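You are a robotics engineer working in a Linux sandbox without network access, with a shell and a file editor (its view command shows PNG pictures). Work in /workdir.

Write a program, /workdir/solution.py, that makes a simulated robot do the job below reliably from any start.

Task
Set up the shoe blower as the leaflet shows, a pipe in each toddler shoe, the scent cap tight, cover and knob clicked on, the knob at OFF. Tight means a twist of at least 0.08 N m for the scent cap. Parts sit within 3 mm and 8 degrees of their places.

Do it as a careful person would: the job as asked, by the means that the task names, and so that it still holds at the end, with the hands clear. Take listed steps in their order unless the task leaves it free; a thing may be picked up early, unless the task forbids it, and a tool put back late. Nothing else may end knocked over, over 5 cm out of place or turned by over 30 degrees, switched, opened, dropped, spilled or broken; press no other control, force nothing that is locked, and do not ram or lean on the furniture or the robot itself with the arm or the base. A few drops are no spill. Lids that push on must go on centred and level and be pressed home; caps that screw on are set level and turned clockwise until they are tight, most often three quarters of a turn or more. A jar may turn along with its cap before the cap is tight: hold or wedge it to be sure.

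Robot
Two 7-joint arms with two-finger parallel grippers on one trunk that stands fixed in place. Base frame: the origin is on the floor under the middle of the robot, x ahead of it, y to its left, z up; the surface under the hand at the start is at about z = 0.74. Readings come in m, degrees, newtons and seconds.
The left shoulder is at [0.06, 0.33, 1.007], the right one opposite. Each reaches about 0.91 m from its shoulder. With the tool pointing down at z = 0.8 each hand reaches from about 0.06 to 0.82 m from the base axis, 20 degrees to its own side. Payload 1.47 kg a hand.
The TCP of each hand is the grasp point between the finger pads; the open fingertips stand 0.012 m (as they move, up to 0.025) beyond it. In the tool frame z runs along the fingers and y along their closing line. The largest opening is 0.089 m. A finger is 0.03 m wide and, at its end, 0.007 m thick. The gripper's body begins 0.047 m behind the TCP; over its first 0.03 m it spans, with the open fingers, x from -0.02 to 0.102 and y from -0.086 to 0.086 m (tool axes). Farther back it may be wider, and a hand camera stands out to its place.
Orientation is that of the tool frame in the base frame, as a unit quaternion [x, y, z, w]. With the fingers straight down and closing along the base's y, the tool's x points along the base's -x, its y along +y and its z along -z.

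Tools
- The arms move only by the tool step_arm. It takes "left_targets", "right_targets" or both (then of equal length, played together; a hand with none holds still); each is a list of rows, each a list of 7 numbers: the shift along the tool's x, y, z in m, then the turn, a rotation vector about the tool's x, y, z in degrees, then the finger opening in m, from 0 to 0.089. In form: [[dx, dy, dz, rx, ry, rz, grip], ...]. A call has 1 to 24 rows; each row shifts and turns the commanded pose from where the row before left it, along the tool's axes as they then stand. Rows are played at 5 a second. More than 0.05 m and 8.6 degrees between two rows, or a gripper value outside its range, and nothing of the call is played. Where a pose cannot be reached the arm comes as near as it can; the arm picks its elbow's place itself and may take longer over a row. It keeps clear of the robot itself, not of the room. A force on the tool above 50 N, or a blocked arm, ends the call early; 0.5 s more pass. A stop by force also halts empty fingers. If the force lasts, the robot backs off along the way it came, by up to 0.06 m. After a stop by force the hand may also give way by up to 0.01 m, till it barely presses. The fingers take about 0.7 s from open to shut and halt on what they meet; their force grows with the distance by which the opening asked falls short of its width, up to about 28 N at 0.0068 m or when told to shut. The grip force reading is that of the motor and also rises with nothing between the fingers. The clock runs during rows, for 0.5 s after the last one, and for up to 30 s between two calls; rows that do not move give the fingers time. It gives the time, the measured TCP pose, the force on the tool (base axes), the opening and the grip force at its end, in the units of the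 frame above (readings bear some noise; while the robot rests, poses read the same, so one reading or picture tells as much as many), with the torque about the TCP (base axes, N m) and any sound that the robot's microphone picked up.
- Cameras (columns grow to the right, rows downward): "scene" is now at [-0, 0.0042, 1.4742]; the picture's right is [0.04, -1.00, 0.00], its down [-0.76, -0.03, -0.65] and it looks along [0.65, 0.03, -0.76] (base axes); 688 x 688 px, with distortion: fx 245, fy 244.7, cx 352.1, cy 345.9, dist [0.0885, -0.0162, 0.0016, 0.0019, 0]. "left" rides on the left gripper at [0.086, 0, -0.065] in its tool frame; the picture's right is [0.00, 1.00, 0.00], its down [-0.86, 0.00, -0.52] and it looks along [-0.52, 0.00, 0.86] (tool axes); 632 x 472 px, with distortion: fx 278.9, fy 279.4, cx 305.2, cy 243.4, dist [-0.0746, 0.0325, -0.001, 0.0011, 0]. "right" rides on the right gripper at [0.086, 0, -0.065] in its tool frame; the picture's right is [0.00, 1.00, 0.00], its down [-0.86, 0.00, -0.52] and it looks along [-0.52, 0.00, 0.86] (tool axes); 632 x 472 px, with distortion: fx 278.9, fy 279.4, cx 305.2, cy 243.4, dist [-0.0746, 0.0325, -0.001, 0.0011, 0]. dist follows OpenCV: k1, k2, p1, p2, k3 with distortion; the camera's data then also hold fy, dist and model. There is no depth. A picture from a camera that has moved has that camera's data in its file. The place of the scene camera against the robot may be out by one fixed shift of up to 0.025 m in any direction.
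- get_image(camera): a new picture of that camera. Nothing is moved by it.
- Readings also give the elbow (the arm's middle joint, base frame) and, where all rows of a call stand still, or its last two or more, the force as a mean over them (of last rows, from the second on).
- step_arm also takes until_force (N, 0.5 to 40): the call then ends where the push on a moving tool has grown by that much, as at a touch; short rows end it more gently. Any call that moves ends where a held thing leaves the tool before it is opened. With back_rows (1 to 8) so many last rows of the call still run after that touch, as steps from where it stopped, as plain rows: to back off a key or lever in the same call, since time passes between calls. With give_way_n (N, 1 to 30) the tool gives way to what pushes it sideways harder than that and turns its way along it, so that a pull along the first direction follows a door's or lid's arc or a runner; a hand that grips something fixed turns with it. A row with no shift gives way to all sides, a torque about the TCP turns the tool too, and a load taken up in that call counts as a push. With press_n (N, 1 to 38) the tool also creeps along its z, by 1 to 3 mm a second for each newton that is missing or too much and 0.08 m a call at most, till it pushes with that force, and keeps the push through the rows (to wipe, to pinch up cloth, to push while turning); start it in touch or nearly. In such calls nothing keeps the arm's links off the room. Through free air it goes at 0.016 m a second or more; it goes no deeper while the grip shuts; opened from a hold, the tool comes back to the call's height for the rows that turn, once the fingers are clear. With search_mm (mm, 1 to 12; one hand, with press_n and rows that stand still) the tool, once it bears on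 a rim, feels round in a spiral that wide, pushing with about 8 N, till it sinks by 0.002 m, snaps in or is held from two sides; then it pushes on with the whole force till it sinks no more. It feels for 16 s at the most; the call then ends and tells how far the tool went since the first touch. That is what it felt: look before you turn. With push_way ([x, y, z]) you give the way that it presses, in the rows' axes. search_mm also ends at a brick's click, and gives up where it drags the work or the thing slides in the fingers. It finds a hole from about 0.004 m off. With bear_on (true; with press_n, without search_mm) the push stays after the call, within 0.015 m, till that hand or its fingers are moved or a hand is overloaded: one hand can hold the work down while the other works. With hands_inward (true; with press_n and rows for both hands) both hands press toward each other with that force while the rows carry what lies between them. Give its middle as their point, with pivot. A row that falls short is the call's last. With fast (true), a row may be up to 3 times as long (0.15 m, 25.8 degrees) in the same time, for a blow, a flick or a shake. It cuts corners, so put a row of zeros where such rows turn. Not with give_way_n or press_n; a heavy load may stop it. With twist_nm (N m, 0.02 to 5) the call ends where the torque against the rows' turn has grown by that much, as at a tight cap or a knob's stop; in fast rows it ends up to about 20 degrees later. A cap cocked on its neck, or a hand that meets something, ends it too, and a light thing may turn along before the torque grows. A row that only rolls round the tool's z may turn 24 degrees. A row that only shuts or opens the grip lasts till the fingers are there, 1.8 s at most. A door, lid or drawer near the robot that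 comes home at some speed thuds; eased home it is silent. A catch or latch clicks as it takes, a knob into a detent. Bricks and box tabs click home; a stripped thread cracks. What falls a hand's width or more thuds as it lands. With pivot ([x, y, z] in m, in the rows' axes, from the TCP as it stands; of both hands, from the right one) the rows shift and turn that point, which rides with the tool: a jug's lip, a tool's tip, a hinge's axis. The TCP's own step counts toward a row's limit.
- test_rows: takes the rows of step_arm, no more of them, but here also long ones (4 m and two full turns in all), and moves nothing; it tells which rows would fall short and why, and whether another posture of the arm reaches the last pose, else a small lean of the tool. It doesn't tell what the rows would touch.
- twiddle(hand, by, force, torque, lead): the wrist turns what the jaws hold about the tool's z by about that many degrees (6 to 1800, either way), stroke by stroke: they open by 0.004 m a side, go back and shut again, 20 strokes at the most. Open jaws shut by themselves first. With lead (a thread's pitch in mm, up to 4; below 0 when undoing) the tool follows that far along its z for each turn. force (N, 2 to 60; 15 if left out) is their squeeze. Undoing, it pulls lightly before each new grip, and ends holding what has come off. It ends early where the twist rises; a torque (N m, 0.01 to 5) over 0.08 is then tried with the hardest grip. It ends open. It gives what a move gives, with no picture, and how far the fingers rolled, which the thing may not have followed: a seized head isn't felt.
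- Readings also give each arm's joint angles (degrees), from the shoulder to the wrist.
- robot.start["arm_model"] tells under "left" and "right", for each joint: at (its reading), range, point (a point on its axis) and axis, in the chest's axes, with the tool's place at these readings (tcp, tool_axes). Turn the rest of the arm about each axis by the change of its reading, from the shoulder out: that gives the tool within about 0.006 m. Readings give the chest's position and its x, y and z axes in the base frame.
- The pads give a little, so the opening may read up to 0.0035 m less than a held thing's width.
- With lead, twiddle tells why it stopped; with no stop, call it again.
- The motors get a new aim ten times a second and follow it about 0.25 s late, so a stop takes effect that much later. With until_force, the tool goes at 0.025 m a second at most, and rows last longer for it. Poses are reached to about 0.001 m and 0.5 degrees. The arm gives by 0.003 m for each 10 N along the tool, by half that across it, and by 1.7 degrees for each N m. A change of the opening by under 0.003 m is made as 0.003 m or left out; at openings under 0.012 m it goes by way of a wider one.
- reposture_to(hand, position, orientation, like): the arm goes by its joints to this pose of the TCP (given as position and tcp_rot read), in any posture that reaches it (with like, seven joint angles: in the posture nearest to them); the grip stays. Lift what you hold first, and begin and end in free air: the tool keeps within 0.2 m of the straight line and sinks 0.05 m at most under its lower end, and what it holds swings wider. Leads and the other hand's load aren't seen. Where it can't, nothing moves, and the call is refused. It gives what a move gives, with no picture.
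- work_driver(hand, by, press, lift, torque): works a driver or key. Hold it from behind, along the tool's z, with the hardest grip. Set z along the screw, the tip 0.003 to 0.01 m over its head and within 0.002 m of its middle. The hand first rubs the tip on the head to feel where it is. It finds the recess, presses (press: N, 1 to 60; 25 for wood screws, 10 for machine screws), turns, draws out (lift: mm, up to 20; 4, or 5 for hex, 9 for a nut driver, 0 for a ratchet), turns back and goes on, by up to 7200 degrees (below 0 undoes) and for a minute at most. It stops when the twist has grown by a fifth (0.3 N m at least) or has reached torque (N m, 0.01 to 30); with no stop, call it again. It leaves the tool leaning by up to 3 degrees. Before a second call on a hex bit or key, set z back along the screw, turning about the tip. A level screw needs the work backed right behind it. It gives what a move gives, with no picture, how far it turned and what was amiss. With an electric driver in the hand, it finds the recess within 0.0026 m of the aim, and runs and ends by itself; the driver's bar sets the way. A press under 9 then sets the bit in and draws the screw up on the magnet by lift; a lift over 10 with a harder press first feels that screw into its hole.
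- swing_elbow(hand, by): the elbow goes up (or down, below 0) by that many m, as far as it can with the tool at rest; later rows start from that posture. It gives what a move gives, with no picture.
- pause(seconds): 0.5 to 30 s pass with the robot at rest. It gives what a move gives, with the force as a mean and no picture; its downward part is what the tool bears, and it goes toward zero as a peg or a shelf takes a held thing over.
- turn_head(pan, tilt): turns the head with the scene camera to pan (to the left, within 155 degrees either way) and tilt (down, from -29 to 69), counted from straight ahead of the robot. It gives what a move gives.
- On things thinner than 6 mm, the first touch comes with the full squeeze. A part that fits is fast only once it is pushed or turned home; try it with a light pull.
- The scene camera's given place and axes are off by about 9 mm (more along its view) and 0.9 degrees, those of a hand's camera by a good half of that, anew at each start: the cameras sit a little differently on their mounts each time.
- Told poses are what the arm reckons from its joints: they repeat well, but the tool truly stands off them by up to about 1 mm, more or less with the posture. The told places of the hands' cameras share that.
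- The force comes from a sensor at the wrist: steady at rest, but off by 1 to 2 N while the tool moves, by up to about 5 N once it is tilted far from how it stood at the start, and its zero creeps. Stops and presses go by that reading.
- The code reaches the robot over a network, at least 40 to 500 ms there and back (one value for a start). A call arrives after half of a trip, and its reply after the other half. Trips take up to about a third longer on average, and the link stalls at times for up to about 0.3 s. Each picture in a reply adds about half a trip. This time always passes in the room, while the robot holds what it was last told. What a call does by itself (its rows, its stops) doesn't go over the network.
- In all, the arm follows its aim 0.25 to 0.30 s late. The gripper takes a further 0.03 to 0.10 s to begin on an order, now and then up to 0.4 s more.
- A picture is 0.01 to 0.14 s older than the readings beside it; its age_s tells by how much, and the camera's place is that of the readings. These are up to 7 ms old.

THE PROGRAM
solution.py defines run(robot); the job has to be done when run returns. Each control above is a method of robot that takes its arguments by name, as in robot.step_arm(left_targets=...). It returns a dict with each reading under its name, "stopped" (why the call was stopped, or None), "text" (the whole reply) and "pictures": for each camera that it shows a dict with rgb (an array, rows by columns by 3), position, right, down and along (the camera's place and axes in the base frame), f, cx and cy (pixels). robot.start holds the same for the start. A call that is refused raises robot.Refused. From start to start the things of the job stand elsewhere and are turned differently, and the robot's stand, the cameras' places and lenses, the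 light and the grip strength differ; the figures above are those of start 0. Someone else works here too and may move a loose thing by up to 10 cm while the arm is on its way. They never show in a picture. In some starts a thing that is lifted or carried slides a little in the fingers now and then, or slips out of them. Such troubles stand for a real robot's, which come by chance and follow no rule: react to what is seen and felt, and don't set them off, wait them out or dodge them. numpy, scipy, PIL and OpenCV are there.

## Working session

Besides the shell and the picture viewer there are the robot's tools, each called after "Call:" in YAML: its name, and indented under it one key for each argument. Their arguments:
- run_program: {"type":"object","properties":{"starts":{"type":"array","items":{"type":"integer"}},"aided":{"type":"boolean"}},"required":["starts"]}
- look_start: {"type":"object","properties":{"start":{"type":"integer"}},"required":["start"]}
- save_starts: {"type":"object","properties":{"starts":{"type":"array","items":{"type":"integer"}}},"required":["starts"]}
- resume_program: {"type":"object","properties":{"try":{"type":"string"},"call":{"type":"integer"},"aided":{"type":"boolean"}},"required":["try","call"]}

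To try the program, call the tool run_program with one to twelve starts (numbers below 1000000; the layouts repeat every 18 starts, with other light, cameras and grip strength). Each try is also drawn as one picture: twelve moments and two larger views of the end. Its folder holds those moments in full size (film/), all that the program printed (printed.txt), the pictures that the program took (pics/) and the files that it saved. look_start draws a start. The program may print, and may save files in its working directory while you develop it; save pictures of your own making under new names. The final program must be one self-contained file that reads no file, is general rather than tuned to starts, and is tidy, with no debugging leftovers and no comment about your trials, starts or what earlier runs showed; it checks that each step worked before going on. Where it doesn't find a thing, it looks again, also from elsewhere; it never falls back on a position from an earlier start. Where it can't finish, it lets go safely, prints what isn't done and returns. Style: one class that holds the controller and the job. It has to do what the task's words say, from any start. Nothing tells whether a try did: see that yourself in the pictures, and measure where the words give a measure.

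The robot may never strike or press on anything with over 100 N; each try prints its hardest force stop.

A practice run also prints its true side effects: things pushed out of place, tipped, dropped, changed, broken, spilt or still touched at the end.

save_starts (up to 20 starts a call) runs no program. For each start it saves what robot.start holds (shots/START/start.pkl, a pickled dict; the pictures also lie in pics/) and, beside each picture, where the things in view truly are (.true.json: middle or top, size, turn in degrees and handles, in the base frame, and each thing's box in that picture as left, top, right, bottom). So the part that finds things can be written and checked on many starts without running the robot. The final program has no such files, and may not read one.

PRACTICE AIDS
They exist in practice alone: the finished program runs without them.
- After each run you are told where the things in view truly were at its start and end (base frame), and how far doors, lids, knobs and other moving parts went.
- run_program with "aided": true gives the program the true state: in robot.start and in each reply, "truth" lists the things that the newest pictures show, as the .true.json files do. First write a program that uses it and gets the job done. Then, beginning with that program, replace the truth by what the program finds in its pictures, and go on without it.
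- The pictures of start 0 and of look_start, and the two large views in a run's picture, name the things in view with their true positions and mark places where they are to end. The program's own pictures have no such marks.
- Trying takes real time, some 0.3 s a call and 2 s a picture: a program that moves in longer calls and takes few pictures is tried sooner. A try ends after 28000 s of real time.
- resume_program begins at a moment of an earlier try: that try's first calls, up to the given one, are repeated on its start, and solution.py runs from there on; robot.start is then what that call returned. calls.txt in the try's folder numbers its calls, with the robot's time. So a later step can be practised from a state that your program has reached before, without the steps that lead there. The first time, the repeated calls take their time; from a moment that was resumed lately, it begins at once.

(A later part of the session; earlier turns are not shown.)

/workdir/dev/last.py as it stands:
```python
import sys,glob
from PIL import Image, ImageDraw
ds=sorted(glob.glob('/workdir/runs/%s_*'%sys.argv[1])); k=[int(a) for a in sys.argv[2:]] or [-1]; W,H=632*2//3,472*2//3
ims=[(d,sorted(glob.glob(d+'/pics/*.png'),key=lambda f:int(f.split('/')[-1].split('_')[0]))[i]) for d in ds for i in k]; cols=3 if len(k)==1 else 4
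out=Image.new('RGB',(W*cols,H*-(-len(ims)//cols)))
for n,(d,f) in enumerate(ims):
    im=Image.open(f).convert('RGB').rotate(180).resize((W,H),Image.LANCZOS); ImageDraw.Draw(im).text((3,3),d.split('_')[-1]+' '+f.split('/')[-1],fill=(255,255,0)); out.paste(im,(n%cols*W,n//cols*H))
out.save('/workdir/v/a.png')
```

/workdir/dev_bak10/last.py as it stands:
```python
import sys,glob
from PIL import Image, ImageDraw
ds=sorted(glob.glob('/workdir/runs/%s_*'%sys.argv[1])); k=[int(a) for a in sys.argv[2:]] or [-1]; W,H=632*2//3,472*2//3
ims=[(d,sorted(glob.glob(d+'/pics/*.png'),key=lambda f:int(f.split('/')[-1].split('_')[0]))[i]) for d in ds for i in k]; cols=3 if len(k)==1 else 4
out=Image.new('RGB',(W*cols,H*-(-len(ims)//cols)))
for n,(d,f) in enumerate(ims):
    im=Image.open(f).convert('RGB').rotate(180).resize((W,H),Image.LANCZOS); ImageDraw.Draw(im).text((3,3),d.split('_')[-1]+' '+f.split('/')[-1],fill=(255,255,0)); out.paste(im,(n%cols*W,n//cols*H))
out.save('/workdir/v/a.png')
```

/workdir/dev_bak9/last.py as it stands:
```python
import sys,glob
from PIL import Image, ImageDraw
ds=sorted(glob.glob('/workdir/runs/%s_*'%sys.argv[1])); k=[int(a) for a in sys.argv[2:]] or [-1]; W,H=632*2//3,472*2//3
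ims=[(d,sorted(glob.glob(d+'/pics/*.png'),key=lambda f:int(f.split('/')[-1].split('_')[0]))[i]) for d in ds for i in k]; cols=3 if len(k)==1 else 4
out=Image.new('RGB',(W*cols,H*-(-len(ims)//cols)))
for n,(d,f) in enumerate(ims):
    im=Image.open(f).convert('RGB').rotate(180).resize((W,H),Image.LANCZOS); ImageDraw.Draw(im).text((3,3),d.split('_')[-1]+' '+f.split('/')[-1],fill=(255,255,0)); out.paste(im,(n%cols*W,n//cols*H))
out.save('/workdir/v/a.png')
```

```bash
cd /workdir && sed -n 1480,1962p solution.py
```

```text
    def lose(self, thing, trouble):
        self.forget(thing)
        raise RuntimeError(trouble)

    def unseat(self, thing, but=None):
        for seat in self.seats:
            if seat.part is thing and seat is not but:
                seat.part, seat.done = None, False

    def relocate(self, thing, views, guesses):
        """Fits a thing anew; one that the pictures don't bear out is lost."""
        score, thing.pose = best_fit(thing.kind.mesh, views, self.screens(thing), guesses)
        if score < 0.75 * thing.kind.least:
            self.lose(thing, "it isn't where it was")
        if thing.kind is KNOB:
            thing.pose = turned_to_marks(KNOB, thing.pose, views)

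    def is_gone(self, thing, view):
        """Whether a picture ought to show a thing well, and doesn't."""
        mesh, screens = thing.kind.mesh, self.screens(thing)
        return (shows(view, apply(thing.pose, thing.kind.hull).mean(0))
                and outline(view, mesh, thing.pose, screens).weight.sum() > 150
                and best_fit(mesh, [view], screens, [(thing.pose, RESTING, FINE)])[0] < 0.45 * thing.kind.least)

    def check_neighbours(self, part, view):
        """Makes sure that the loose things around a part haven't moved, for they might now stand in the way."""
        gone = [thing for thing in self.loose(part) if self.is_gone(thing, view)]
        for thing in gone:
            self.forget(thing)
        if gone:
            raise RuntimeError(f"a {gone[0].kind.name} near it has moved")

    def examine(self, part, place, views):
        """Sees from two sides how a part has come to rest at a place."""
        point = apply(part.pose, part.kind.mesh.skin).mean(0)
        while len(views) < 2:
            views.append(self.look(point, views, 0.2))
            if views[-1] is None:
                raise RuntimeError("it can't be seen")
        if place.kind or place.depth:
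            seen = self.blower_near(point, views)
            if np.linalg.norm((apply(seen @ inverse(self.blower.pose), point[None])[0] - point)[:2]) > 2.5 * MM:
                self.move_blower(seen)
            for view in views:
                self.anchor(view, point)
        guesses = [(part.pose, LOOSE, FINE), (part.pose, LOOSE, WIDE)]
        if part.kind is not PIPE and place.depth:
            guesses = [(shift(0, 0, part.pose[2, 3] - place.pose[2, 3]) @ place.pose, GUIDED, WIDE[2:]),
                       *seated_guesses(place), *guesses]
        elif part.kind is not PIPE:
            guesses = [*[(self.rested(part.kind, part.pose), SLID, blurs) for blurs in (WIDE[2:], WIDE)], *guesses]
        self.relocate(part, views, guesses)
        if not place.depth:
            part.pose = self.rested(part.kind, part.pose)

    # ------------------------------------------------------------ carrying

    def stations(self, thing):
        """Poses in which a part can be set down for a new grasp; a toppled shoe is set so that it tips back on its sole."""
        scene, front = self.scene(thing), apply(self.blower.pose, np.array([[-0.3, 0.0, 0.0]]))[0] * (1, 0, 1)
        spots = front + lattice((0, -0.04, -0.08), np.arange(-0.2, 0.21, 0.04), [0])
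        room = np.minimum(scene.tree.query(spots)[0], np.linalg.norm(thing.kind.hull, axis=1).max() / 2 + 0.05)
        spot = shift(spots[np.argmax(room - 0.1 * np.linalg.norm(spots - front, axis=1))])
        stations = [make_place(spot @ stance) for stance in (TIPPED if is_toppled(thing) else thing.kind.stances)]
        if thing.kind is PIPE and all(seat.done for seat in self.seats if seat.kind is not PIPE):
            stations += [make_place(seat.pose @ spin(2, turn), seat.depth)
                         for seat in self.seats if seat.kind is PIPE and not seat.done for turn in (0, 45, -45, 90, -90)]
        skin = thing.kind.mesh.skin[::4]
        skin = skin[skin[:, 0] < -0.03] if thing.kind is PIPE else skin
        return [station for station in stations
                if scene.tree.query(apply(station.pose, skin), distance_upper_bound=0.01)[0].min() > 3 * MM]

    def route(self, seat, part, *ignored):
        """The first carry of a part toward a seat; the cover may also be laid on leaning away from the leaflet."""
        lean = shift(0, 0, -0.0145) @ spin(1, -3.5) @ shift(0, 0, 0.0145)
        goals = [seat] + [Record(**{**vars(seat), "pose": seat.pose @ lean, "flaw": 1.0})] * (seat.kind is COVER)
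        goals, stations = (self.stations(part), []) if is_toppled(part) else (goals, self.stations(part))
        return first_carry(part, goals, stations, self.scene(part, *ignored))

    def spare(self, kind):
        return [thing for thing in self.all_of(kind) if not any(seat.done and seat.part is thing for seat in self.seats)]

    def loose(self, but):
        return [thing for kind in PARTS for thing in self.spare(kind) if thing is not but]

    def movable(self, but):
        """The things that may be taken out of the way: loose ones, and seated pipes, which lift off."""
        return self.loose(but) + [seat.part for seat in self.seats if seat.done and seat.kind is PIPE]

    def plan(self, seat):
        """The next carry for a seat: that of its part, unless something has to be taken out of the way first."""
        parts = [seat.part] if seat.part else self.spare(seat.kind)
        carry = min((self.route(seat, part) for part in parts), key=lambda carry: carry.cost)
        seat.part = carry.thing
        if not np.isfinite(carry.cost):
            return self.clearing(seat)
        way_in = [Record(kind=seat.kind, pose=shift(0, 0, height) @ seat.pose)
                  for height in ([0.0] if is_slide(seat, carry) else [0.0, HOVER])]
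        return self.removal([thing for thing in self.movable(seat.part)
                             if any(sunk_into(thing.kind, thing.pose, part) > 0.02 for part in way_in)]) or carry

    def removal(self, things):
        """A carry that takes one of these things to free ground, or None."""
        carries = (first_carry(thing, self.stations(thing), [], self.scene(thing)) for thing in things)
        return next((carry for carry in carries if np.isfinite(carry.cost)), None)

    def clearing(self, seat):
        """A carry that makes room for the fingers around a seat's part."""
        part = seat.part
        near = sorted(self.movable(part),
                      key=lambda thing: thing.kind.tree.query((inverse(thing.pose) @ part.pose)[:3, 3])[0])[:5]
        for group in [[thing] for thing in near] + [near[:count] for count in range(2, 6)]:
            carry = np.isfinite(self.route(seat, part, *group).cost) and self.removal(group[::-1])
            if carry:
                return carry
        self.lose(part, "no grasp brings it to its place")

    def reach_for(self, carry):
        """Brings the open fingers round a part, fitting it anew on the way."""
        hand, thing, grasp = carry.hand, carry.thing, carry.grasp
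        thing.pose, views = carry.start, []
        self.travel(hand, thing.pose @ grasp.pose @ shift(0, 0, -STAND_OFF))
        self.set_grip(hand, grasp.opening)
        for back in (STAND_OFF, 0.035):
            self.settle(hand, thing.pose @ grasp.pose @ shift(0, 0, -back))
            views.append(self.snap(hand))
            self.relocate(thing, views, [(carry.start, RESTING, FINE), (carry.start, SLID, WIDE)])
            distance, angle = gap(thing.pose, carry.start)
            if distance > 5 * MM or angle > 10:
                self.lose(thing, "it has moved")
        self.check_neighbours(thing, views[0])
        self.views, aim, idle = [], thing.pose @ grasp.pose, self.force(hand)
        self.settle(hand, aim @ shift(0, 0, -0.035))
        if self.glide(hand, aim, 4 * MM, until_force=4):
            self.ease(hand, idle)
            if gap(self.tool(hand), aim)[0] > 4 * MM:
                self.withdraw(hand)
                self.lose(thing, "the fingers met something")
        carry.edges = imprint(self.snap(hand), thing.kind.mesh, thing.pose, self.screens(thing))

    def take(self, carry):
        """Shuts the fingers on a part."""
        hand, thing, grasp = carry.hand, carry.thing, carry.grasp
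        self.set_grip(hand, 0.0)
        self.stay(hand, 1)
        if abs(self.state[hand + "_gripper_width"] - grasp.width + MM) > 3.5 * MM + 0.1 * grasp.width:
            self.set_grip(hand, grasp.opening)
            self.withdraw(hand)
            self.lose(thing, "the fingers didn't close on it as they should")
        hold = inverse(self.tool(hand)) @ thing.pose
        self.load = Record(hand=hand, thing=thing, grasp=grasp,
                           edges=squeezed(carry.edges, hold[1, :3], thing.kind.give), hold=hold, start=thing.pose)

    def lift(self):
        """Lifts the held part; one that stands in a seat is set straight first."""
        load = self.load
        for seat in self.seats:
            if seat.kind is PIPE is load.thing.kind and gap(seat.pose, load.start)[0] < 0.012:
                self.glide(load.hand, seat.pose @ spin(2, yaw_of(inverse(seat.pose) @ load.start)) @ inverse(load.hold))
        self.glide(load.hand, shift(0, 0, 0.025) @ self.tool(load.hand), 6 * MM)
        self.glide(load.hand, shift(0, 0, 0.035) @ self.tool(load.hand))

    def take_aim(self, place, end):
        """Sees how the part lies in the fingers, and returns the tool's pose that brings it to an end pose."""
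        load = self.load
        view = self.snap(load.hand)
        load.thing.pose = held_fit(load.edges, view, view.tool @ load.hold)
        load.hold = inverse(view.tool) @ load.thing.pose
        change = self.anchor(view, place.pose[:3, 3]) if place.kind or place.depth else np.eye(4)
        return inverse(change) @ end @ inverse(load.hold)

    def easiest_end(self, places):
        """The place, and the part's pose there, that suits the present hold best."""
        load = self.load
        ends = np.array([place.pose for place in places])[:, None] @ load.thing.kind.twins
        effort = efforts(np.concatenate(ends) @ inverse(load.hold), load.grasp.opening, self.scene(), hands=[load.hand])[0]
        if not np.isfinite(effort.min()):
            raise RuntimeError("it can't be put down as it is held")
        place, twin = np.unravel_index(effort.argmin(), ends.shape[:2])
        return places[place], ends[place, twin]

    def hover(self, place, end):
        """Brings the held part just above a place, and returns the tool's pose that puts it there."""
        load = self.load
        for _ in range(3):
            planned = end @ inverse(load.hold)
            self.travel(load.hand, shift(0, 0, HOVER) @ planned)
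            aim = planned
            for height in (HOVER, place.depth + 5 * MM):
                self.settle(load.hand, shift(0, 0, height) @ aim)
                aim = self.take_aim(place, end)
                distance, angle = gap(end @ inverse(load.hold), planned)
                if distance > 4 * MM or angle > 5:
                    break
            else:
                self.settle(load.hand, shift(0, 0, place.depth + 3 * MM) @ aim)
                return aim
            place, end = self.easiest_end([place])
        raise RuntimeError("it keeps sliding in the fingers")

    def slide(self, place, end):
        """Corrects a held part that is nearly at its place without lifting it."""
        aim, tool = self.take_aim(place, end), self.tool(self.load.hand)
        level = pose_of(np.r_[aim[:2, 3], tool[2, 3]], aim[:3, :3])
        self.glide(self.load.hand, level, 2 * MM, **({"twist_nm": 0.4} if gap(level, tool)[1] > 3 else {}))
        return aim

    def put(self, place, aim):
        """Sets the held part down or into a seat; the fingers stay shut."""
        hand = self.load.hand
        idle = self.force(hand)
        self.glide(hand, shift(0, 0, -5 * MM) @ aim, 2 * MM, until_force=2.5)
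        entered = not place.depth or self.enter(hand, aim, (place.depth + place.snug) / 2)
        if entered and place.depth:
            entered = self.push(hand, place, aim[2, 3], 10 if not place.snug else 22 if place.kind is KNOB else 29)
        self.ease(hand, idle)
        self.load.thing.pose = self.tool(hand) @ self.load.hold
        if not entered:
            raise RuntimeError("it doesn't go in")

    def enter(self, hand, aim, rim):
        """Feels a part into its seat with a light push; tells whether it has come below the rim, and where it should be."""
        self.press(hand, 3)
        for spiral in (2, 5):
            if self.tool(hand)[2, 3] > aim[2, 3] + rim:
                self.press(hand, 8, search_mm=spiral)
                self.press(hand, 4)
        offset = (self.tool(hand) - aim)[:3, 3]
        return -4 * MM < offset[2] < rim + MM and np.linalg.norm(offset[:2]) < 7 * MM

    def push(self, hand, place, level, most):
        """Pushes down ever harder until the part snaps in, or until the tool has come to a level and sinks no more.

        Tells whether a held part has stayed on its seat's axis.
        """
        first, clicks = self.tool(hand), place.kind in (KNOB, COVER) and not self.snapped
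        for newtons in np.minimum((7, 12, 18, 24, 29, 33, 38, 38, 38, 38), most).tolist():
            before = self.tool(hand)[2, 3]
            self.press(hand, newtons, 14 if newtons == 38 else 6)
            if self.load and np.linalg.norm((self.tool(hand) - first)[:2, 3]) > 3.5 * MM:
                return False
            height = self.tool(hand)[2, 3]
            arrived = height < level + 0.5 * MM and newtons >= most / 2 and not clicks
            spent = newtons == most and (self.load or not clicks)
            if clicks and self.snapped or height < level - 2.5 * MM or before - height < 0.3 * MM and (arrived or spent):
                break
        return True

    def release(self):
        load, self.load = self.load, None
        if load:
            self.set_grip(load.hand, load.grasp.opening)

    def withdraw(self, hand):
        self.glide(hand, self.tool(hand) @ shift(0, 0, -STAND_OFF), 0.02)

    def let_go(self):
        """Sets a held part down on the table, as well as its hold allows."""
        if self.load:
            hand, thing = self.load.hand, self.load.thing
            with suppress(RuntimeError):
                self.glide(hand, shift(0, 0, 0.03) @ self.tool(hand), 0.01)
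                place, end = self.easiest_end([station for station in self.stations(thing) if not station.depth]
                                              or [make_place(self.load.start)])
                self.put(place, self.hover(place, end))
                self.release()
                self.withdraw(hand)
                self.examine(thing, place, [self.snap(hand)])
        if self.load:
            with suppress(RuntimeError):
                spot = self.stations(thing)[0].pose[:3, 3] if self.stations(thing) else self.load.start[:3, 3]
                self.travel(hand, pose_of(spot + 0.12 * UP, self.tool(hand)[:3, :3]))
            with suppress(RuntimeError):
                self.glide(hand, pose_of(np.r_[self.tool(hand)[:2, 3], TABLE], self.tool(hand)[:3, :3]),
                           4 * MM, until_force=3)
                thing.pose = self.tool(hand) @ self.load.hold
                self.release()
                self.withdraw(hand)

    # ------------------------------------------------------------ finishing a part

    def cap_stroke(self, cap):
        """The longest clockwise stroke on the cap: a carry whose start is the stroke's, with its angle."""
        effort, strokes = grasp_efforts(CAP, cap.pose, self.scene(cap)), []
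        for side, twin, index in np.argwhere(effort < 5):
            ahead = effort[side, (twin - np.arange(9)) % len(CAP.twins), index]
            steps = int(np.argmax(np.r_[ahead >= 5, True])) - 1
            strokes += [Record(cost=ahead[:steps + 1].mean() + CAP.grasps[index].flaw - steps, thing=cap, hand=HANDS[side],
                               grasp=CAP.grasps[index], start=cap.pose @ CAP.twins[twin], angle=15 * steps)] * (steps > 0)
        if not strokes:
            raise RuntimeError("no hand can turn it")
        return min(strokes, key=lambda stroke: stroke.cost)

    def turn(self, hand, seat, angle, **options):
        """Turns the tool clockwise about a seat's axis, and tells why it was stopped, if it was."""
        tool, count = self.tool(hand), int(np.ceil(abs(angle) / 5))
        row = twist(np.r_[0, 0, 0, -UP @ tool[:3, :3] * np.radians(angle) / count])
        return self.step(hand, np.tile(row, (count, 1, 1)),
                         pivot=apply(inverse(tool), seat.pose[None, :3, 3])[0].tolist(), **options)

    def twist_cap(self, seat, stroke):
        """Takes the cap, turns it under a light push and lets go; returns how far it went and whether it resisted."""
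        hand, idle = stroke.hand, self.force(stroke.hand)
        self.take(stroke)
        first = self.tool(hand)
        try:
            self.press(hand, 4)
            stopped = self.turn(hand, seat, stroke.angle, press_n=4, push_way=(-UP @ first[:3, :3]).tolist(), twist_nm=0.3)
            self.ease(hand, idle)
            seat.part.pose = pose_of(np.r_[seat.pose[:2, 3], (self.tool(hand) @ self.load.hold)[2, 3]],
                                     seat.part.pose[:3, :3])
        finally:
            self.release()
        return gap(first, self.tool(hand))[1], "torque" in (stopped or "")

    def screw(self, seat):
        """Turns the cap stroke by stroke until it resists at the start of a fresh stroke too."""
        stroke, stops = self.cap_stroke(seat.part), 0
        self.reach_for(stroke)
        for _ in range(int(900 / stroke.angle) + 3):
            turned, tight = self.twist_cap(seat, stroke)
            stops = stops + 1 if tight and turned < 20 else int(tight)
            if stops > 1:
                break
            self.turn(stroke.hand, seat, -turned)
            self.settle(stroke.hand, seat.part.pose @ stroke.grasp.pose)
        self.withdraw(stroke.hand)
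        seat.fast = stops > 1
        self.examine(seat.part, seat, [self.snap(stroke.hand)])

    def push_home(self, seat):
        """Presses a part that stands too high in its middle, with the lower edge of the shut finger tips."""
        part = seat.part
        top = np.r_[seat.pose[:2, 3], apply(part.pose, part.kind.hull)[:, 2].max() + 2 * MM]
        heading, pitch = np.array(list(product(range(0, 360, 15), (-30, -20, -10, 10, 20, 30)))).T
        tools = hand_at(top, heading, pitch) @ shift(np.outer(np.sign(pitch), (-0.014, 0, 0)) - reach_of(0.0) * UP)
        effort = efforts(tools, 0.0, self.scene(part)) + (pitch / 18) ** 2
        if not np.isfinite(effort.min()):
            raise RuntimeError("no hand can press it")
        side, index = np.unravel_index(effort.argmin(), effort.shape)
        hand = HANDS[side]
        self.travel(hand, shift(0, 0, HOVER) @ tools[index])
        self.set_grip(hand, 0.0)
        self.settle(hand, shift(0, 0, 8 * MM) @ tools[index])
        idle = self.force(hand)
        self.glide(hand, shift(0, 0, -0.01) @ tools[index], 2 * MM, until_force=2.5)
        self.push(hand, seat, -np.inf, 38 if seat.snug else 10)
        if seat.pushes and seat.snug and not self.snapped:
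            self.press(hand, 30)
        if seat.pushes and seat.snug and not self.snapped:
            self.step(hand, shift(np.tile(-UP @ self.tool(hand)[:3, :3] * 2 * MM, (6, 1))))
        seat.pushes += 1
        self.ease(hand, idle)
        self.glide(hand, shift(0, 0, HOVER) @ self.tool(hand))
        self.set_grip(hand, OPEN / 2)
        self.examine(part, seat, [self.snap(hand)])

    def misfit(self, seat, part):
        """How far a part stands off a seat sideways, upward and in angle."""
        rests = seat.pose @ seat.settling @ seat.kind.twins
        offset, angle = part.pose[:3, 3] - rests[0, :3, 3], gap(rests, part.pose)[1].min()
        return np.linalg.norm(offset[:2]), offset[2], lean_of(part.pose) if len(rests) > 8 and angle < 90 else angle

    def is_in(self, seat, part):
        sideways, height, angle = self.misfit(seat, part)
        return seat.depth and sideways < 5 * MM and angle < 6 and height < max(seat.depth, 8 * MM)

    def stands_proud(self, seat):
        if seat.kind in (KNOB, CAP, COVER) and not seat.fast and seat.pushes < 3:
            return True
        return self.misfit(seat, seat.part)[1] > (2.5 if seat.pushes or seat.kind in (CAP, PIPE) else 1.3) * MM

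    def takes_push(self, seat):
        """Whether a push may still bring a part home; one that stays cocked has to be put on anew."""
        straight = self.misfit(seat, seat.part)[0] < 2 * MM and lean_of(seat.part.pose) < 3
        return self.stands_proud(seat) and seat.pushes < (3 if straight else 1)

    def is_home(self, seat):
        """Whether a seat's part is in place; the first tries at one that nothing guides have to leave a margin."""
        sideways, _, angle = self.misfit(seat, seat.part)
        margin = 0.65 if seat.kind in (*SHOES, PIPE) and not seat.done and seat.tries < 5 else 0.95
        play = (6 if seat.kind is PIPE else 3) * MM
        return sideways < margin * play and angle < margin * 8 and not self.stands_proud(seat)

    # ------------------------------------------------------------ the order of work

    def carry(self, seat):
        """Carries a part one stage toward a seat, or a thing out of its way, and checks where it has come to."""
        carry = self.plan(seat)
        self.unseat(carry.thing, seat)
        try:
            self.reach_for(carry)
            self.take(carry)
            if is_slide(seat, carry):
                self.put(carry.place, self.slide(carry.place, carry.end))
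            else:
                seat.fast, seat.pushes, self.snapped = False, 0, False
                self.lift()
                self.put(carry.place, self.hover(carry.place, carry.end))
        except RuntimeError:
            carry.grasp.flaw += 1.5
            raise
        self.release()
        self.withdraw(carry.hand)
        self.examine(carry.thing, seat if carry.place.kind else carry.place, [self.snap(carry.hand)])

    def regain(self, seat):
        """Seeks whatever has been lost; a seat that has lost its part gets the one that is found."""
        for kind in PARTS:
            if len(self.all_of(kind)) < kind.count:
                self.search(kind, self.last_seen[kind.name])
                seat.part = seat.part or (self.things[-1] if kind is seat.kind else None)

    def advance(self, seat):
        """Does the next thing that a seat needs, and checks what came of it."""
        seated = [part for part in self.spare(seat.kind) if self.is_in(seat, part)]
        seat.part, self.snapped = seated[0] if seated else seat.part, seat.fast
        if seated and seat.kind is CAP:
            self.screw(seat)
        elif seated and self.takes_push(seat):
            self.push_home(seat)
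        elif seat.part and self.is_home(seat):
            self.examine(seat.part, seat, [])
        else:
            self.carry(seat)
        seat.fast = seat.fast if seat.kind is CAP else self.snapped
        seat.done = self.is_home(seat)

    def inspect(self, seats):
        """Makes sure that the parts which sit loosely in these seats are still there."""
        views = []
        for seat in seats:
            if seat.done and seat.kind in (RISER, *SHOES, PIPE):
                with suppress(RuntimeError):
                    point = apply(seat.part.pose, seat.kind.hull).mean(0)
                    close = [view for view in views
                             if shows(view, point) and np.linalg.norm(view.pose[:3, 3] - point) < 0.25]
                    self.examine(seat.part, seat, close)
                    views += [view for view in close if not any(view is other for other in views)]
                    seat.done = self.is_home(seat)

    def fill_seats(self):
        """Works at the first open seat until none is left."""
        while not all(seat.done for seat in self.seats):
            seat = next(seat for seat in self.seats if not seat.done)
            seat.tries += 1
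            if seat.tries > 20:
                raise RuntimeError(f"the {seat.kind.name} didn't get to its place")
            self.regain(seat)
            try:
                self.advance(seat)
            except (RuntimeError, ValueError) as trouble:
                print(f"{seat.kind.name}: {trouble}")
                self.let_go()
                self.inspect([other for other in self.seats if seat.kind is PIPE and other.local[1, 3] == seat.local[1, 3]])

    def assemble(self):
        """Fills the seats, then looks the work over and mends what has shifted."""
        self.fill_seats()
        for _ in range(3):
            self.inspect([seat for seat in self.seats if seat.kind is not RISER])
            if all(seat.done for seat in self.seats):
                return
            self.fill_seats()

    def run(self):
        try:
            self.find_blower()
            self.survey()
            self.assemble()
        except (RuntimeError, ValueError, self.robot.Refused) as trouble:
            print(f"Stopped: {trouble}")
        finally:
            self.let_go()
            for hand in list(self.busy):
                with suppress(RuntimeError):
                    self.park(hand)
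        missing = [seat.kind.name for seat in self.seats if not seat.done]
        print("Not done: " + ", ".join(missing) if missing else "The shoe blower is set up.")


def run(robot):
    ShoeBlowerJob(robot).run()
```

Call:
run_program:
  starts: [132,133,134,135,136,137]

```text
start 132: the program ran to its end; ended at 1381 s after 989 calls; force stops 0; side effects: none; picture: runs/031_start132/film.png
truly, at the start (base frame, m): riser tube middle [0.603, -0.155, 0.773], turned -90.0 degrees; air pipe middle [0.709, -0.155, 0.789], turned -90.0 degrees; riser tube middle [0.603, -0.213, 0.773], turned -90.0 degrees; air pipe middle [0.709, -0.213, 0.789], turned -90.0 degrees; riser tube middle [0.603, -0.271, 0.773], turned -90.0 degrees; air pipe middle [0.709, -0.271, 0.789], turned -90.0 degrees; riser tube middle [0.603, -0.329, 0.773], turned -90.0 degrees; air pipe middle [0.709, -0.329, 0.789], turned -90.0 degrees; air filter middle [0.511, -0.306, 0.77], turned 97.0 degrees; scent cartridge middle [0.556, -0.159, 0.769], turned -152.0 degrees; red toddler shoe middle [0.445, 0.471, 0.778], turned 122.0 degrees; red toddler shoe middle [0.659, 0.466, 0.778], turned -88.0 degrees; blue toddler shoe middle [0.569, 0.468, 0.778], turned -89.0 degrees; blue toddler shoe middle [0.763, 0.537, 0.778], turned 95.0 degrees; filter cover middle [0.395, -0.276, 0.754], turned 84.0 degrees; scent cap middle [0.48, -0.19, 0.763], turned 90.0 degrees
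truly, at the end (base frame, m): riser tube middle [0.661, 0.268, 0.811], turned -128.0 degrees; air pipe middle [0.619, 0.269, 0.824], turned -91.0 degrees; riser tube middle [0.661, 0.173, 0.811], turned -101.0 degrees; air pipe middle [0.619, -0.032, 0.825], turned -89.0 degrees; riser tube middle [0.661, 0.063, 0.811], turned -113.0 degrees; air pipe middle [0.618, 0.064, 0.825], turned -91.0 degrees; riser tube middle [0.661, -0.032, 0.811], turned -39.0 degrees; air pipe middle [0.619, 0.173, 0.825], turned -90.0 degrees; red toddler shoe middle [0.538, 0.174, 0.776], turned 180.0 degrees; red toddler shoe middle [0.538, 0.269, 0.776], turned 180.0 degrees; blue toddler shoe middle [0.539, -0.032, 0.776], turned 180.0 degrees; blue toddler shoe middle [0.539, 0.065, 0.776], turned 179.0 degrees; filter cover middle [0.724, 0.243, 0.819], turned 90.0 degrees; scent cap middle [0.724, 0.098, 0.816], turned 42.0 degrees; timer knob middle [0.724, -0.022, 0.796], turned -90.0 degrees; folded grey shorts middle [0.374, -0.678, 0.764], turned -89.0 degrees
The shoe blower is set up.

start 133: the program ran to its end; ended at 2034 s after 1588 calls; force stops 0; side effects: none; picture: runs/031_start133/film.png
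truly, at the start (base frame, m): riser tube middle [0.593, -0.155, 0.773], turned 127.0 degrees; air pipe middle [0.769, -0.134, 0.771], turned 94.0 degrees; riser tube middle [0.603, -0.213, 0.773], turned -90.0 degrees; air pipe middle [0.709, -0.213, 0.789], turned -90.0 degrees; riser tube middle [0.603, -0.271, 0.773], turned -90.0 degrees; air pipe middle [0.709, -0.271, 0.789], turned -90.0 degrees; riser tube middle [0.584, -0.318, 0.773], turned -166.0 degrees; air pipe middle [0.762, -0.327, 0.771], turned 107.0 degrees; air filter middle [0.543, -0.292, 0.77], turned -90.0 degrees; scent cartridge middle [0.51, -0.105, 0.755], turned -128.0 degrees; red toddler shoe middle [0.464, 0.428, 0.778], turned -85.0 degrees; red toddler shoe middle [0.672, 0.495, 0.778], turned -93.0 degrees; blue toddler shoe middle [0.585, 0.46, 0.778], turned -93.0 degrees; blue toddler shoe middle [0.79, 0.422, 0.778], turned -129.0 degrees; filter cover middle [0.48, -0.292, 0.762], turned -90.0 degrees; scent cap middle [0.441, -0.196, 0.761], turned -58.0 degrees
truly, at the end (base frame, m): riser tube middle [0.66, 0.268, 0.811], turned 97.0 degrees; air pipe middle [0.618, 0.062, 0.824], turned -89.0 degrees; riser tube middle [0.66, 0.173, 0.811], turned -84.0 degrees; air pipe middle [0.618, 0.173, 0.824], turned -89.0 degrees; riser tube middle [0.66, 0.063, 0.811], turned -112.0 degrees; air pipe middle [0.618, 0.268, 0.824], turned -89.0 degrees; riser tube middle [0.66, -0.032, 0.811], turned -171.0 degrees; air pipe middle [0.618, -0.033, 0.825], turned -88.0 degrees; red toddler shoe middle [0.538, 0.268, 0.776], turned 180.0 degrees; red toddler shoe middle [0.539, 0.173, 0.776], turned 180.0 degrees; blue toddler shoe middle [0.537, -0.033, 0.776], turned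 179.0 degrees; blue toddler shoe middle [0.538, 0.064, 0.776], turned 180.0 degrees; filter cover middle [0.724, 0.243, 0.819], turned -90.0 degrees; scent cap middle [0.724, 0.098, 0.816], turned -67.0 degrees; timer knob middle [0.724, -0.022, 0.796], turned -94.0 degrees; folded grey shorts middle [0.374, -0.678, 0.764], turned -89.0 degrees
cartridge: it slipped out of the fingers
cartridge: it isn't where it was
cap: a pipe near it has moved
cap: a pipe near it has moved
cap: a pipe near it has moved
cap: a pipe near it has moved
cap: a pipe near it has moved
The shoe blower is set up.

start 134: the program ran to its end; ended at 2012 s after 1279 calls; force stops 0; side effects: none; picture: runs/031_start134/film.png
truly, at the start (base frame, m): riser tube middle [0.653, -0.155, 0.773], turned -90.0 degrees; air pipe middle [0.759, -0.155, 0.789], turned -90.0 degrees; riser tube middle [0.653, -0.213, 0.773], turned -90.0 degrees; air pipe middle [0.759, -0.213, 0.789], turned -90.0 degrees; riser tube middle [0.653, -0.271, 0.773], turned -90.0 degrees; air pipe middle [0.759, -0.271, 0.789], turned -90.0 degrees; riser tube middle [0.653, -0.329, 0.773], turned -90.0 degrees; air pipe middle [0.759, -0.329, 0.789], turned -90.0 degrees; air filter middle [0.593, -0.292, 0.77], turned -90.0 degrees; scent cartridge middle [0.59, -0.155, 0.769], turned -90.0 degrees; red toddler shoe middle [0.554, 0.44, 0.778], turned -84.0 degrees; red toddler shoe middle [0.734, 0.445, 0.778], turned -90.0 degrees; blue toddler shoe middle [0.644, 0.451, 0.778], turned -91.0 degrees; blue toddler shoe middle [0.852, 0.503, 0.778], turned 46.0 degrees; filter cover middle [0.53, -0.292, 0.762], turned -90.0 degrees; scent cap middle [0.531, -0.137, 0.763], turned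 156.0 degrees
truly, at the end (base frame, m): riser tube middle [0.711, 0.269, 0.811], turned -86.0 degrees; air pipe middle [0.669, 0.27, 0.824], turned -92.0 degrees; riser tube middle [0.711, 0.173, 0.811], turned -88.0 degrees; air pipe middle [0.669, -0.032, 0.824], turned -90.0 degrees; riser tube middle [0.711, 0.063, 0.811], turned -90.0 degrees; air pipe middle [0.669, 0.063, 0.824], turned -90.0 degrees; riser tube middle [0.711, -0.032, 0.811], turned -121.0 degrees; air pipe middle [0.669, 0.173, 0.824], turned -90.0 degrees; red toddler shoe middle [0.589, 0.268, 0.776], turned 180.0 degrees; red toddler shoe middle [0.588, 0.174, 0.776], turned -180.0 degrees; blue toddler shoe middle [0.588, -0.032, 0.776], turned 180.0 degrees; blue toddler shoe middle [0.588, 0.063, 0.776], turned -180.0 degrees; filter cover middle [0.774, 0.243, 0.819], turned -90.0 degrees; scent cap middle [0.774, 0.098, 0.816], turned 23.0 degrees; timer knob middle [0.774, -0.022, 0.796], turned -90.0 degrees; folded grey shorts middle [0.424, -0.678, 0.764], turned -89.0 degrees
pipe: it doesn't go in
pipe: it isn't where it was
The shoe blower is set up.

start 135: the program ran to its end; ended at 1458 s after 1110 calls; force stops 0; side effects: none; picture: runs/031_start135/film.png
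truly, at the start (base frame, m): riser tube middle [0.603, -0.205, 0.773], turned -90.0 degrees; air pipe middle [0.709, -0.205, 0.789], turned -90.0 degrees; riser tube middle [0.603, -0.263, 0.773], turned -90.0 degrees; air pipe middle [0.709, -0.263, 0.789], turned -90.0 degrees; riser tube middle [0.603, -0.321, 0.773], turned -90.0 degrees; air pipe middle [0.709, -0.321, 0.789], turned -90.0 degrees; riser tube middle [0.603, -0.379, 0.773], turned -90.0 degrees; air pipe middle [0.709, -0.379, 0.789], turned -90.0 degrees; air filter middle [0.543, -0.342, 0.77], turned -90.0 degrees; scent cartridge middle [0.523, -0.153, 0.756], turned 178.0 degrees; red toddler shoe middle [0.495, 0.402, 0.778], turned -86.0 degrees; red toddler shoe middle [0.697, 0.505, 0.778], turned -81.0 degrees; blue toddler shoe middle [0.585, 0.41, 0.778], turned -93.0 degrees; blue toddler shoe middle [0.8, 0.489, 0.778], turned 89.0 degrees; filter cover middle [0.438, -0.361, 0.761], turned -43.0 degrees; scent cap middle [0.44, -0.242, 0.761], turned -89.0 degrees
truly, at the end (base frame, m): riser tube middle [0.661, 0.218, 0.811], turned -135.0 degrees; air pipe middle [0.619, -0.081, 0.824], turned -90.0 degrees; riser tube middle [0.661, -0.081, 0.811], turned -173.0 degrees; air pipe middle [0.619, 0.013, 0.825], turned -90.0 degrees; riser tube middle [0.661, 0.013, 0.811], turned -69.0 degrees; air pipe middle [0.619, 0.122, 0.825], turned -89.0 degrees; riser tube middle [0.661, 0.123, 0.811], turned -73.0 degrees; air pipe middle [0.619, 0.218, 0.825], turned -90.0 degrees; red toddler shoe middle [0.539, 0.123, 0.776], turned -180.0 degrees; red toddler shoe middle [0.54, 0.218, 0.776], turned 180.0 degrees; blue toddler shoe middle [0.54, -0.082, 0.776], turned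 -180.0 degrees; blue toddler shoe middle [0.539, 0.013, 0.776], turned 180.0 degrees; filter cover middle [0.724, 0.193, 0.819], turned -90.0 degrees; scent cap middle [0.724, 0.048, 0.816], turned 172.0 degrees; timer knob middle [0.724, -0.072, 0.796], turned -91.0 degrees; draining board middle [0.63, 0.406, 0.744], turned -90.0 degrees
The shoe blower is set up.

start 136: the program ran to its end; ended at 1498 s after 1118 calls; force stops 0; side effects: none; picture: runs/031_start136/film.png
truly, at the start (base frame, m): riser tube middle [0.603, -0.105, 0.773], turned -90.0 degrees; air pipe middle [0.709, -0.105, 0.789], turned -90.0 degrees; riser tube middle [0.603, -0.163, 0.773], turned -90.0 degrees; air pipe middle [0.709, -0.163, 0.789], turned -90.0 degrees; riser tube middle [0.603, -0.221, 0.773], turned -90.0 degrees; air pipe middle [0.709, -0.221, 0.789], turned -90.0 degrees; riser tube middle [0.603, -0.279, 0.773], turned -90.0 degrees; air pipe middle [0.709, -0.279, 0.789], turned -90.0 degrees; air filter middle [0.543, -0.242, 0.77], turned -90.0 degrees; scent cartridge middle [0.556, -0.055, 0.755], turned -22.0 degrees; red toddler shoe middle [0.495, 0.502, 0.778], turned -86.0 degrees; red toddler shoe middle [0.675, 0.502, 0.778], turned -92.0 degrees; blue toddler shoe middle [0.585, 0.51, 0.778], turned -93.0 degrees; blue toddler shoe middle [0.805, 0.585, 0.778], turned -158.0 degrees; filter cover middle [0.467, -0.261, 0.762], turned 52.0 degrees; scent cap middle [0.48, -0.14, 0.763], turned 90.0 degrees
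truly, at the end (base frame, m): riser tube middle [0.661, 0.318, 0.811], turned -105.0 degrees; air pipe middle [0.619, 0.319, 0.825], turned -90.0 degrees; riser tube middle [0.661, 0.223, 0.811], turned -160.0 degrees; air pipe middle [0.619, 0.113, 0.824], turned -90.0 degrees; riser tube middle [0.661, 0.113, 0.811], turned -90.0 degrees; air pipe middle [0.619, 0.018, 0.825], turned -90.0 degrees; riser tube middle [0.661, 0.018, 0.811], turned -80.0 degrees; air pipe middle [0.619, 0.224, 0.825], turned -91.0 degrees; red toddler shoe middle [0.539, 0.318, 0.776], turned 180.0 degrees; red toddler shoe middle [0.539, 0.223, 0.776], turned -180.0 degrees; blue toddler shoe middle [0.539, 0.018, 0.776], turned -180.0 degrees; blue toddler shoe middle [0.539, 0.113, 0.776], turned -180.0 degrees; filter cover middle [0.724, 0.293, 0.819], turned 90.0 degrees; scent cap middle [0.724, 0.148, 0.816], turned -13.0 degrees; timer knob middle [0.724, 0.028, 0.796], turned -91.0 degrees; folded grey shorts middle [0.374, -0.628, 0.764], turned -89.0 degrees
The shoe blower is set up.

start 137: the program ran to its end; ended at 2033 s after 1150 calls; force stops 0; side effects: none; picture: runs/031_start137/film.png
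truly, at the start (base frame, m): riser tube middle [0.653, -0.205, 0.773], turned -90.0 degrees; air pipe middle [0.759, -0.205, 0.789], turned -90.0 degrees; riser tube middle [0.653, -0.263, 0.773], turned -90.0 degrees; air pipe middle [0.759, -0.263, 0.789], turned -90.0 degrees; riser tube middle [0.653, -0.33, 0.773], turned 107.0 degrees; air pipe middle [0.759, -0.321, 0.789], turned -90.0 degrees; riser tube middle [0.653, -0.379, 0.773], turned -90.0 degrees; air pipe middle [0.804, -0.394, 0.767], turned 130.0 degrees; air filter middle [0.593, -0.342, 0.77], turned -90.0 degrees; scent cartridge middle [0.57, -0.178, 0.769], turned 18.0 degrees; red toddler shoe middle [0.519, 0.386, 0.778], turned 134.0 degrees; red toddler shoe middle [0.731, 0.426, 0.778], turned -90.0 degrees; blue toddler shoe middle [0.641, 0.431, 0.778], turned -91.0 degrees; blue toddler shoe middle [0.821, 0.436, 0.778], turned -83.0 degrees; filter cover middle [0.53, -0.342, 0.762], turned -90.0 degrees; scent cap middle [0.483, -0.221, 0.759], turned 122.0 degrees
truly, at the end (base frame, m): riser tube middle [0.711, 0.218, 0.811], turned -119.0 degrees; air pipe middle [0.669, 0.013, 0.824], turned -90.0 degrees; riser tube middle [0.711, -0.082, 0.811], turned -70.0 degrees; air pipe middle [0.669, 0.124, 0.825], turned -90.0 degrees; riser tube middle [0.711, 0.014, 0.811], turned 125.0 degrees; air pipe middle [0.669, 0.219, 0.824], turned -91.0 degrees; riser tube middle [0.711, 0.123, 0.811], turned -141.0 degrees; air pipe middle [0.669, -0.082, 0.825], turned -90.0 degrees; red toddler shoe middle [0.589, 0.219, 0.776], turned -178.0 degrees; red toddler shoe middle [0.589, 0.124, 0.776], turned 180.0 degrees; blue toddler shoe middle [0.589, -0.082, 0.776], turned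 -180.0 degrees; blue toddler shoe middle [0.589, 0.012, 0.776], turned -179.0 degrees; filter cover middle [0.774, 0.193, 0.819], turned -90.0 degrees; scent cap middle [0.774, 0.048, 0.816], turned 46.0 degrees; timer knob middle [0.774, -0.072, 0.796], turned -90.0 degrees; folded grey shorts middle [0.424, -0.728, 0.764], turned -89.0 degrees
red shoe: it isn't where it was
red shoe: it slipped out of the fingers
The shoe blower is set up.
```

```bash
cd /workdir; python3 dev/last.py 031 -1 -3; cat dev/pk.py; ls runs/031_start133/pics | wc -l; grep -n "get_image" runs/031_start133/calls.txt | sed -n 1,110p | cut -c1-70 | paste - - - 
```

```text
# pk.py RUNDIR n1 n2 ... : montage of the pictures with these call numbers (rotated upright)
import sys,glob
from PIL import Image, ImageDraw
d=sys.argv[1]; fs={int(f.split('/')[-1].split('_')[0]):f for f in glob.glob('/workdir/runs/%s/pics/*.png'%d)}
ks=[min(fs,key=lambda k:abs(k-int(a))) for a in sys.argv[2:]]; W,H=(632,472) if len(ks)<=4 else (421,315); cols=2 if len(ks)<=4 else 4
out=Image.new('RGB',(W*cols,H*-(-len(ks)//cols)))
for n,k in enumerate(ks):
    im=Image.open(fs[k]).convert('RGB').rotate(180).resize((W,H),Image.LANCZOS); ImageDraw.Draw(im).text((3,3),fs[k].split('/')[-1],fill=(255,255,0)); out.paste(im,(n%cols*W,n//cols*H))
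out.save('/workdir/v/a.png')
490
4:4 6.7 s get_image	7:7 9.7 s get_image	10:10 12.9 s get_image
13:13 19.1 s get_image	17:17 27.9 s get_image	20:20 36.0 s get_image
23:23 39.5 s get_image	26:26 45.2 s get_image	34:34 86.4 s get_image
38:38 89.5 s get_image	45:45 96.7 s get_image	56:56 112.8 s get_image
59:59 118.5 s get_image	62:62 121.8 s get_image	69:69 132.6 s get_image
75:75 137.2 s get_image	79:79 141.2 s get_image	82:82 145.8 s get_image
85:85 151.9 s get_image	92:92 164.2 s get_image	96:96 167.3 s get_image
102:102 173.6 s get_image	113:113 186.6 s get_image	116:116 188.8 s get_image
122:122 194.6 s get_image	127:127 199.8 s get_image	134:134 207.4 s get_image
139:139 211.3 s get_image	142:142 215.2 s get_image	154:154 228.4 s get_image
159:159 232.2 s get_image	180:180 264.6 s get_image	183:183 269.6 s get_image
191:191 279.1 s get_image	194:194 281.4 s get_image	200:200 287.8 s get_image
213:213 300.8 s get_image	218:218 304.7 s get_image	232:232 325.1 s get_image
237:237 333.3 s get_image	244:244 343.9 s get_image	250:250 348.6 s get_image
256:256 355.1 s get_image	267:267 366.5 s get_image	272:272 370.5 s get_image
291:291 409.9 s get_image	294:294 414.4 s get_image	301:301 425.5 s get_image
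305:305 428.6 s get_image	311:311 434.8 s get_image	324:324 451.6 s get_image
328:328 455.3 s get_image	341:341 469.9 s get_image	344:344 477.2 s get_image
350:350 483.4 s get_image	353:353 485.6 s get_image	356:356 489.2 s get_image
360:360 498.3 s get_image	363:363 502.8 s get_image	366:366 509.6 s get_image
373:373 523.1 s get_image	378:378 527.0 s get_image	381:381 530.7 s get_image
385:385 539.6 s get_image	388:388 547.2 s get_image	394:394 559.2 s get_image
399:399 564.5 s get_image	402:402 568.1 s get_image	406:406 576.9 s get_image
409:409 584.5 s get_image	415:415 597.5 s get_image	420:420 601.4 s get_image
423:423 605.0 s get_image	427:427 613.8 s get_image	430:430 621.5 s get_image
436:436 632.6 s get_image	442:442 637.3 s get_image	445:445 641.0 s get_image
449:449 649.8 s get_image	452:452 657.5 s get_image	459:459 669.7 s get_image
463:463 672.8 s get_image	466:466 676.8 s get_image	540:540 790.7 s get_image
543:543 796.7 s get_image	550:550 804.8 s get_image	556:556 809.7 s get_image
562:562 816.0 s get_image	574:574 828.5 s get_image	579:579 832.5 s get_image
595:595 857.5 s get_image	598:598 864.3 s get_image	605:605 876.2 s get_image
610:610 880.4 s get_image	615:615 885.8 s get_image	627:627 899.7 s get_image
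632:632 903.5 s get_image	645:645 918.9 s get_image	648:648 925.0 s get_image
653:653 934.1 s get_image	658:658 938.1 s get_image	661:661 942.1 s get_image
673:673 953.8 s get_image	677:677 956.8 s get_image	691:691 973.1 s get_image
694:694 979.3 s get_image	702:702 992.1 s get_image	708:708 996.6 s get_image
714:714 1003.0 s get_image	725:725 1014.1 s get_image	
```

View /workdir/v/a.png

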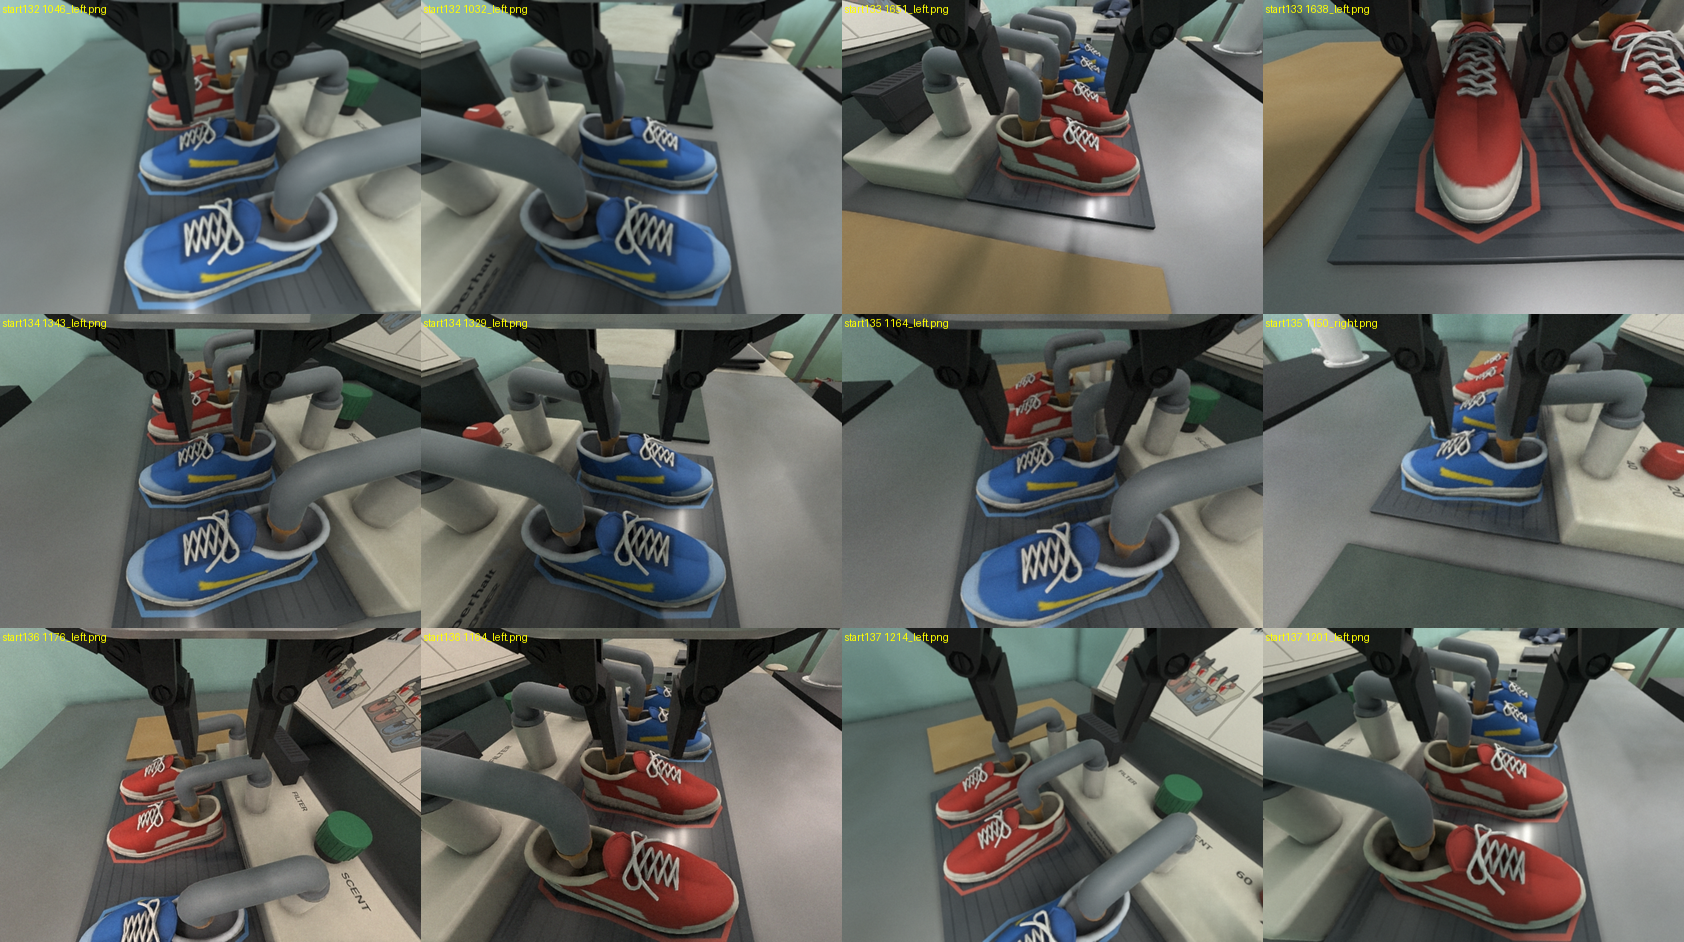

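```bash
cd /workdir && ls runs/031_start133/pics/*.png | sed 's/.*\///' | sort -n | awk -F_ '$1>360 && $1<520' | tr '\n' ' '; python3 dev/pk.py 031_start133 378 384 388 391 395 403 409 412 417 420 426 431
```

```text
361_left.png 365_left.png 378_left.png 382_left.png 388_left.png 391_left.png 394_left.png 399_right.png 402_right.png 405_right.png 412_left.png 418_left.png 421_left.png 425_right.png 428_right.png 435_left.png 440_left.png 443_left.png 447_right.png 451_right.png 457_left.png 462_left.png 465_left.png 469_right.png 473_right.png 479_left.png 485_left.png 488_left.png 492_right.png 496_right.png 503_left.png 507_left.png 510_left.png 
```

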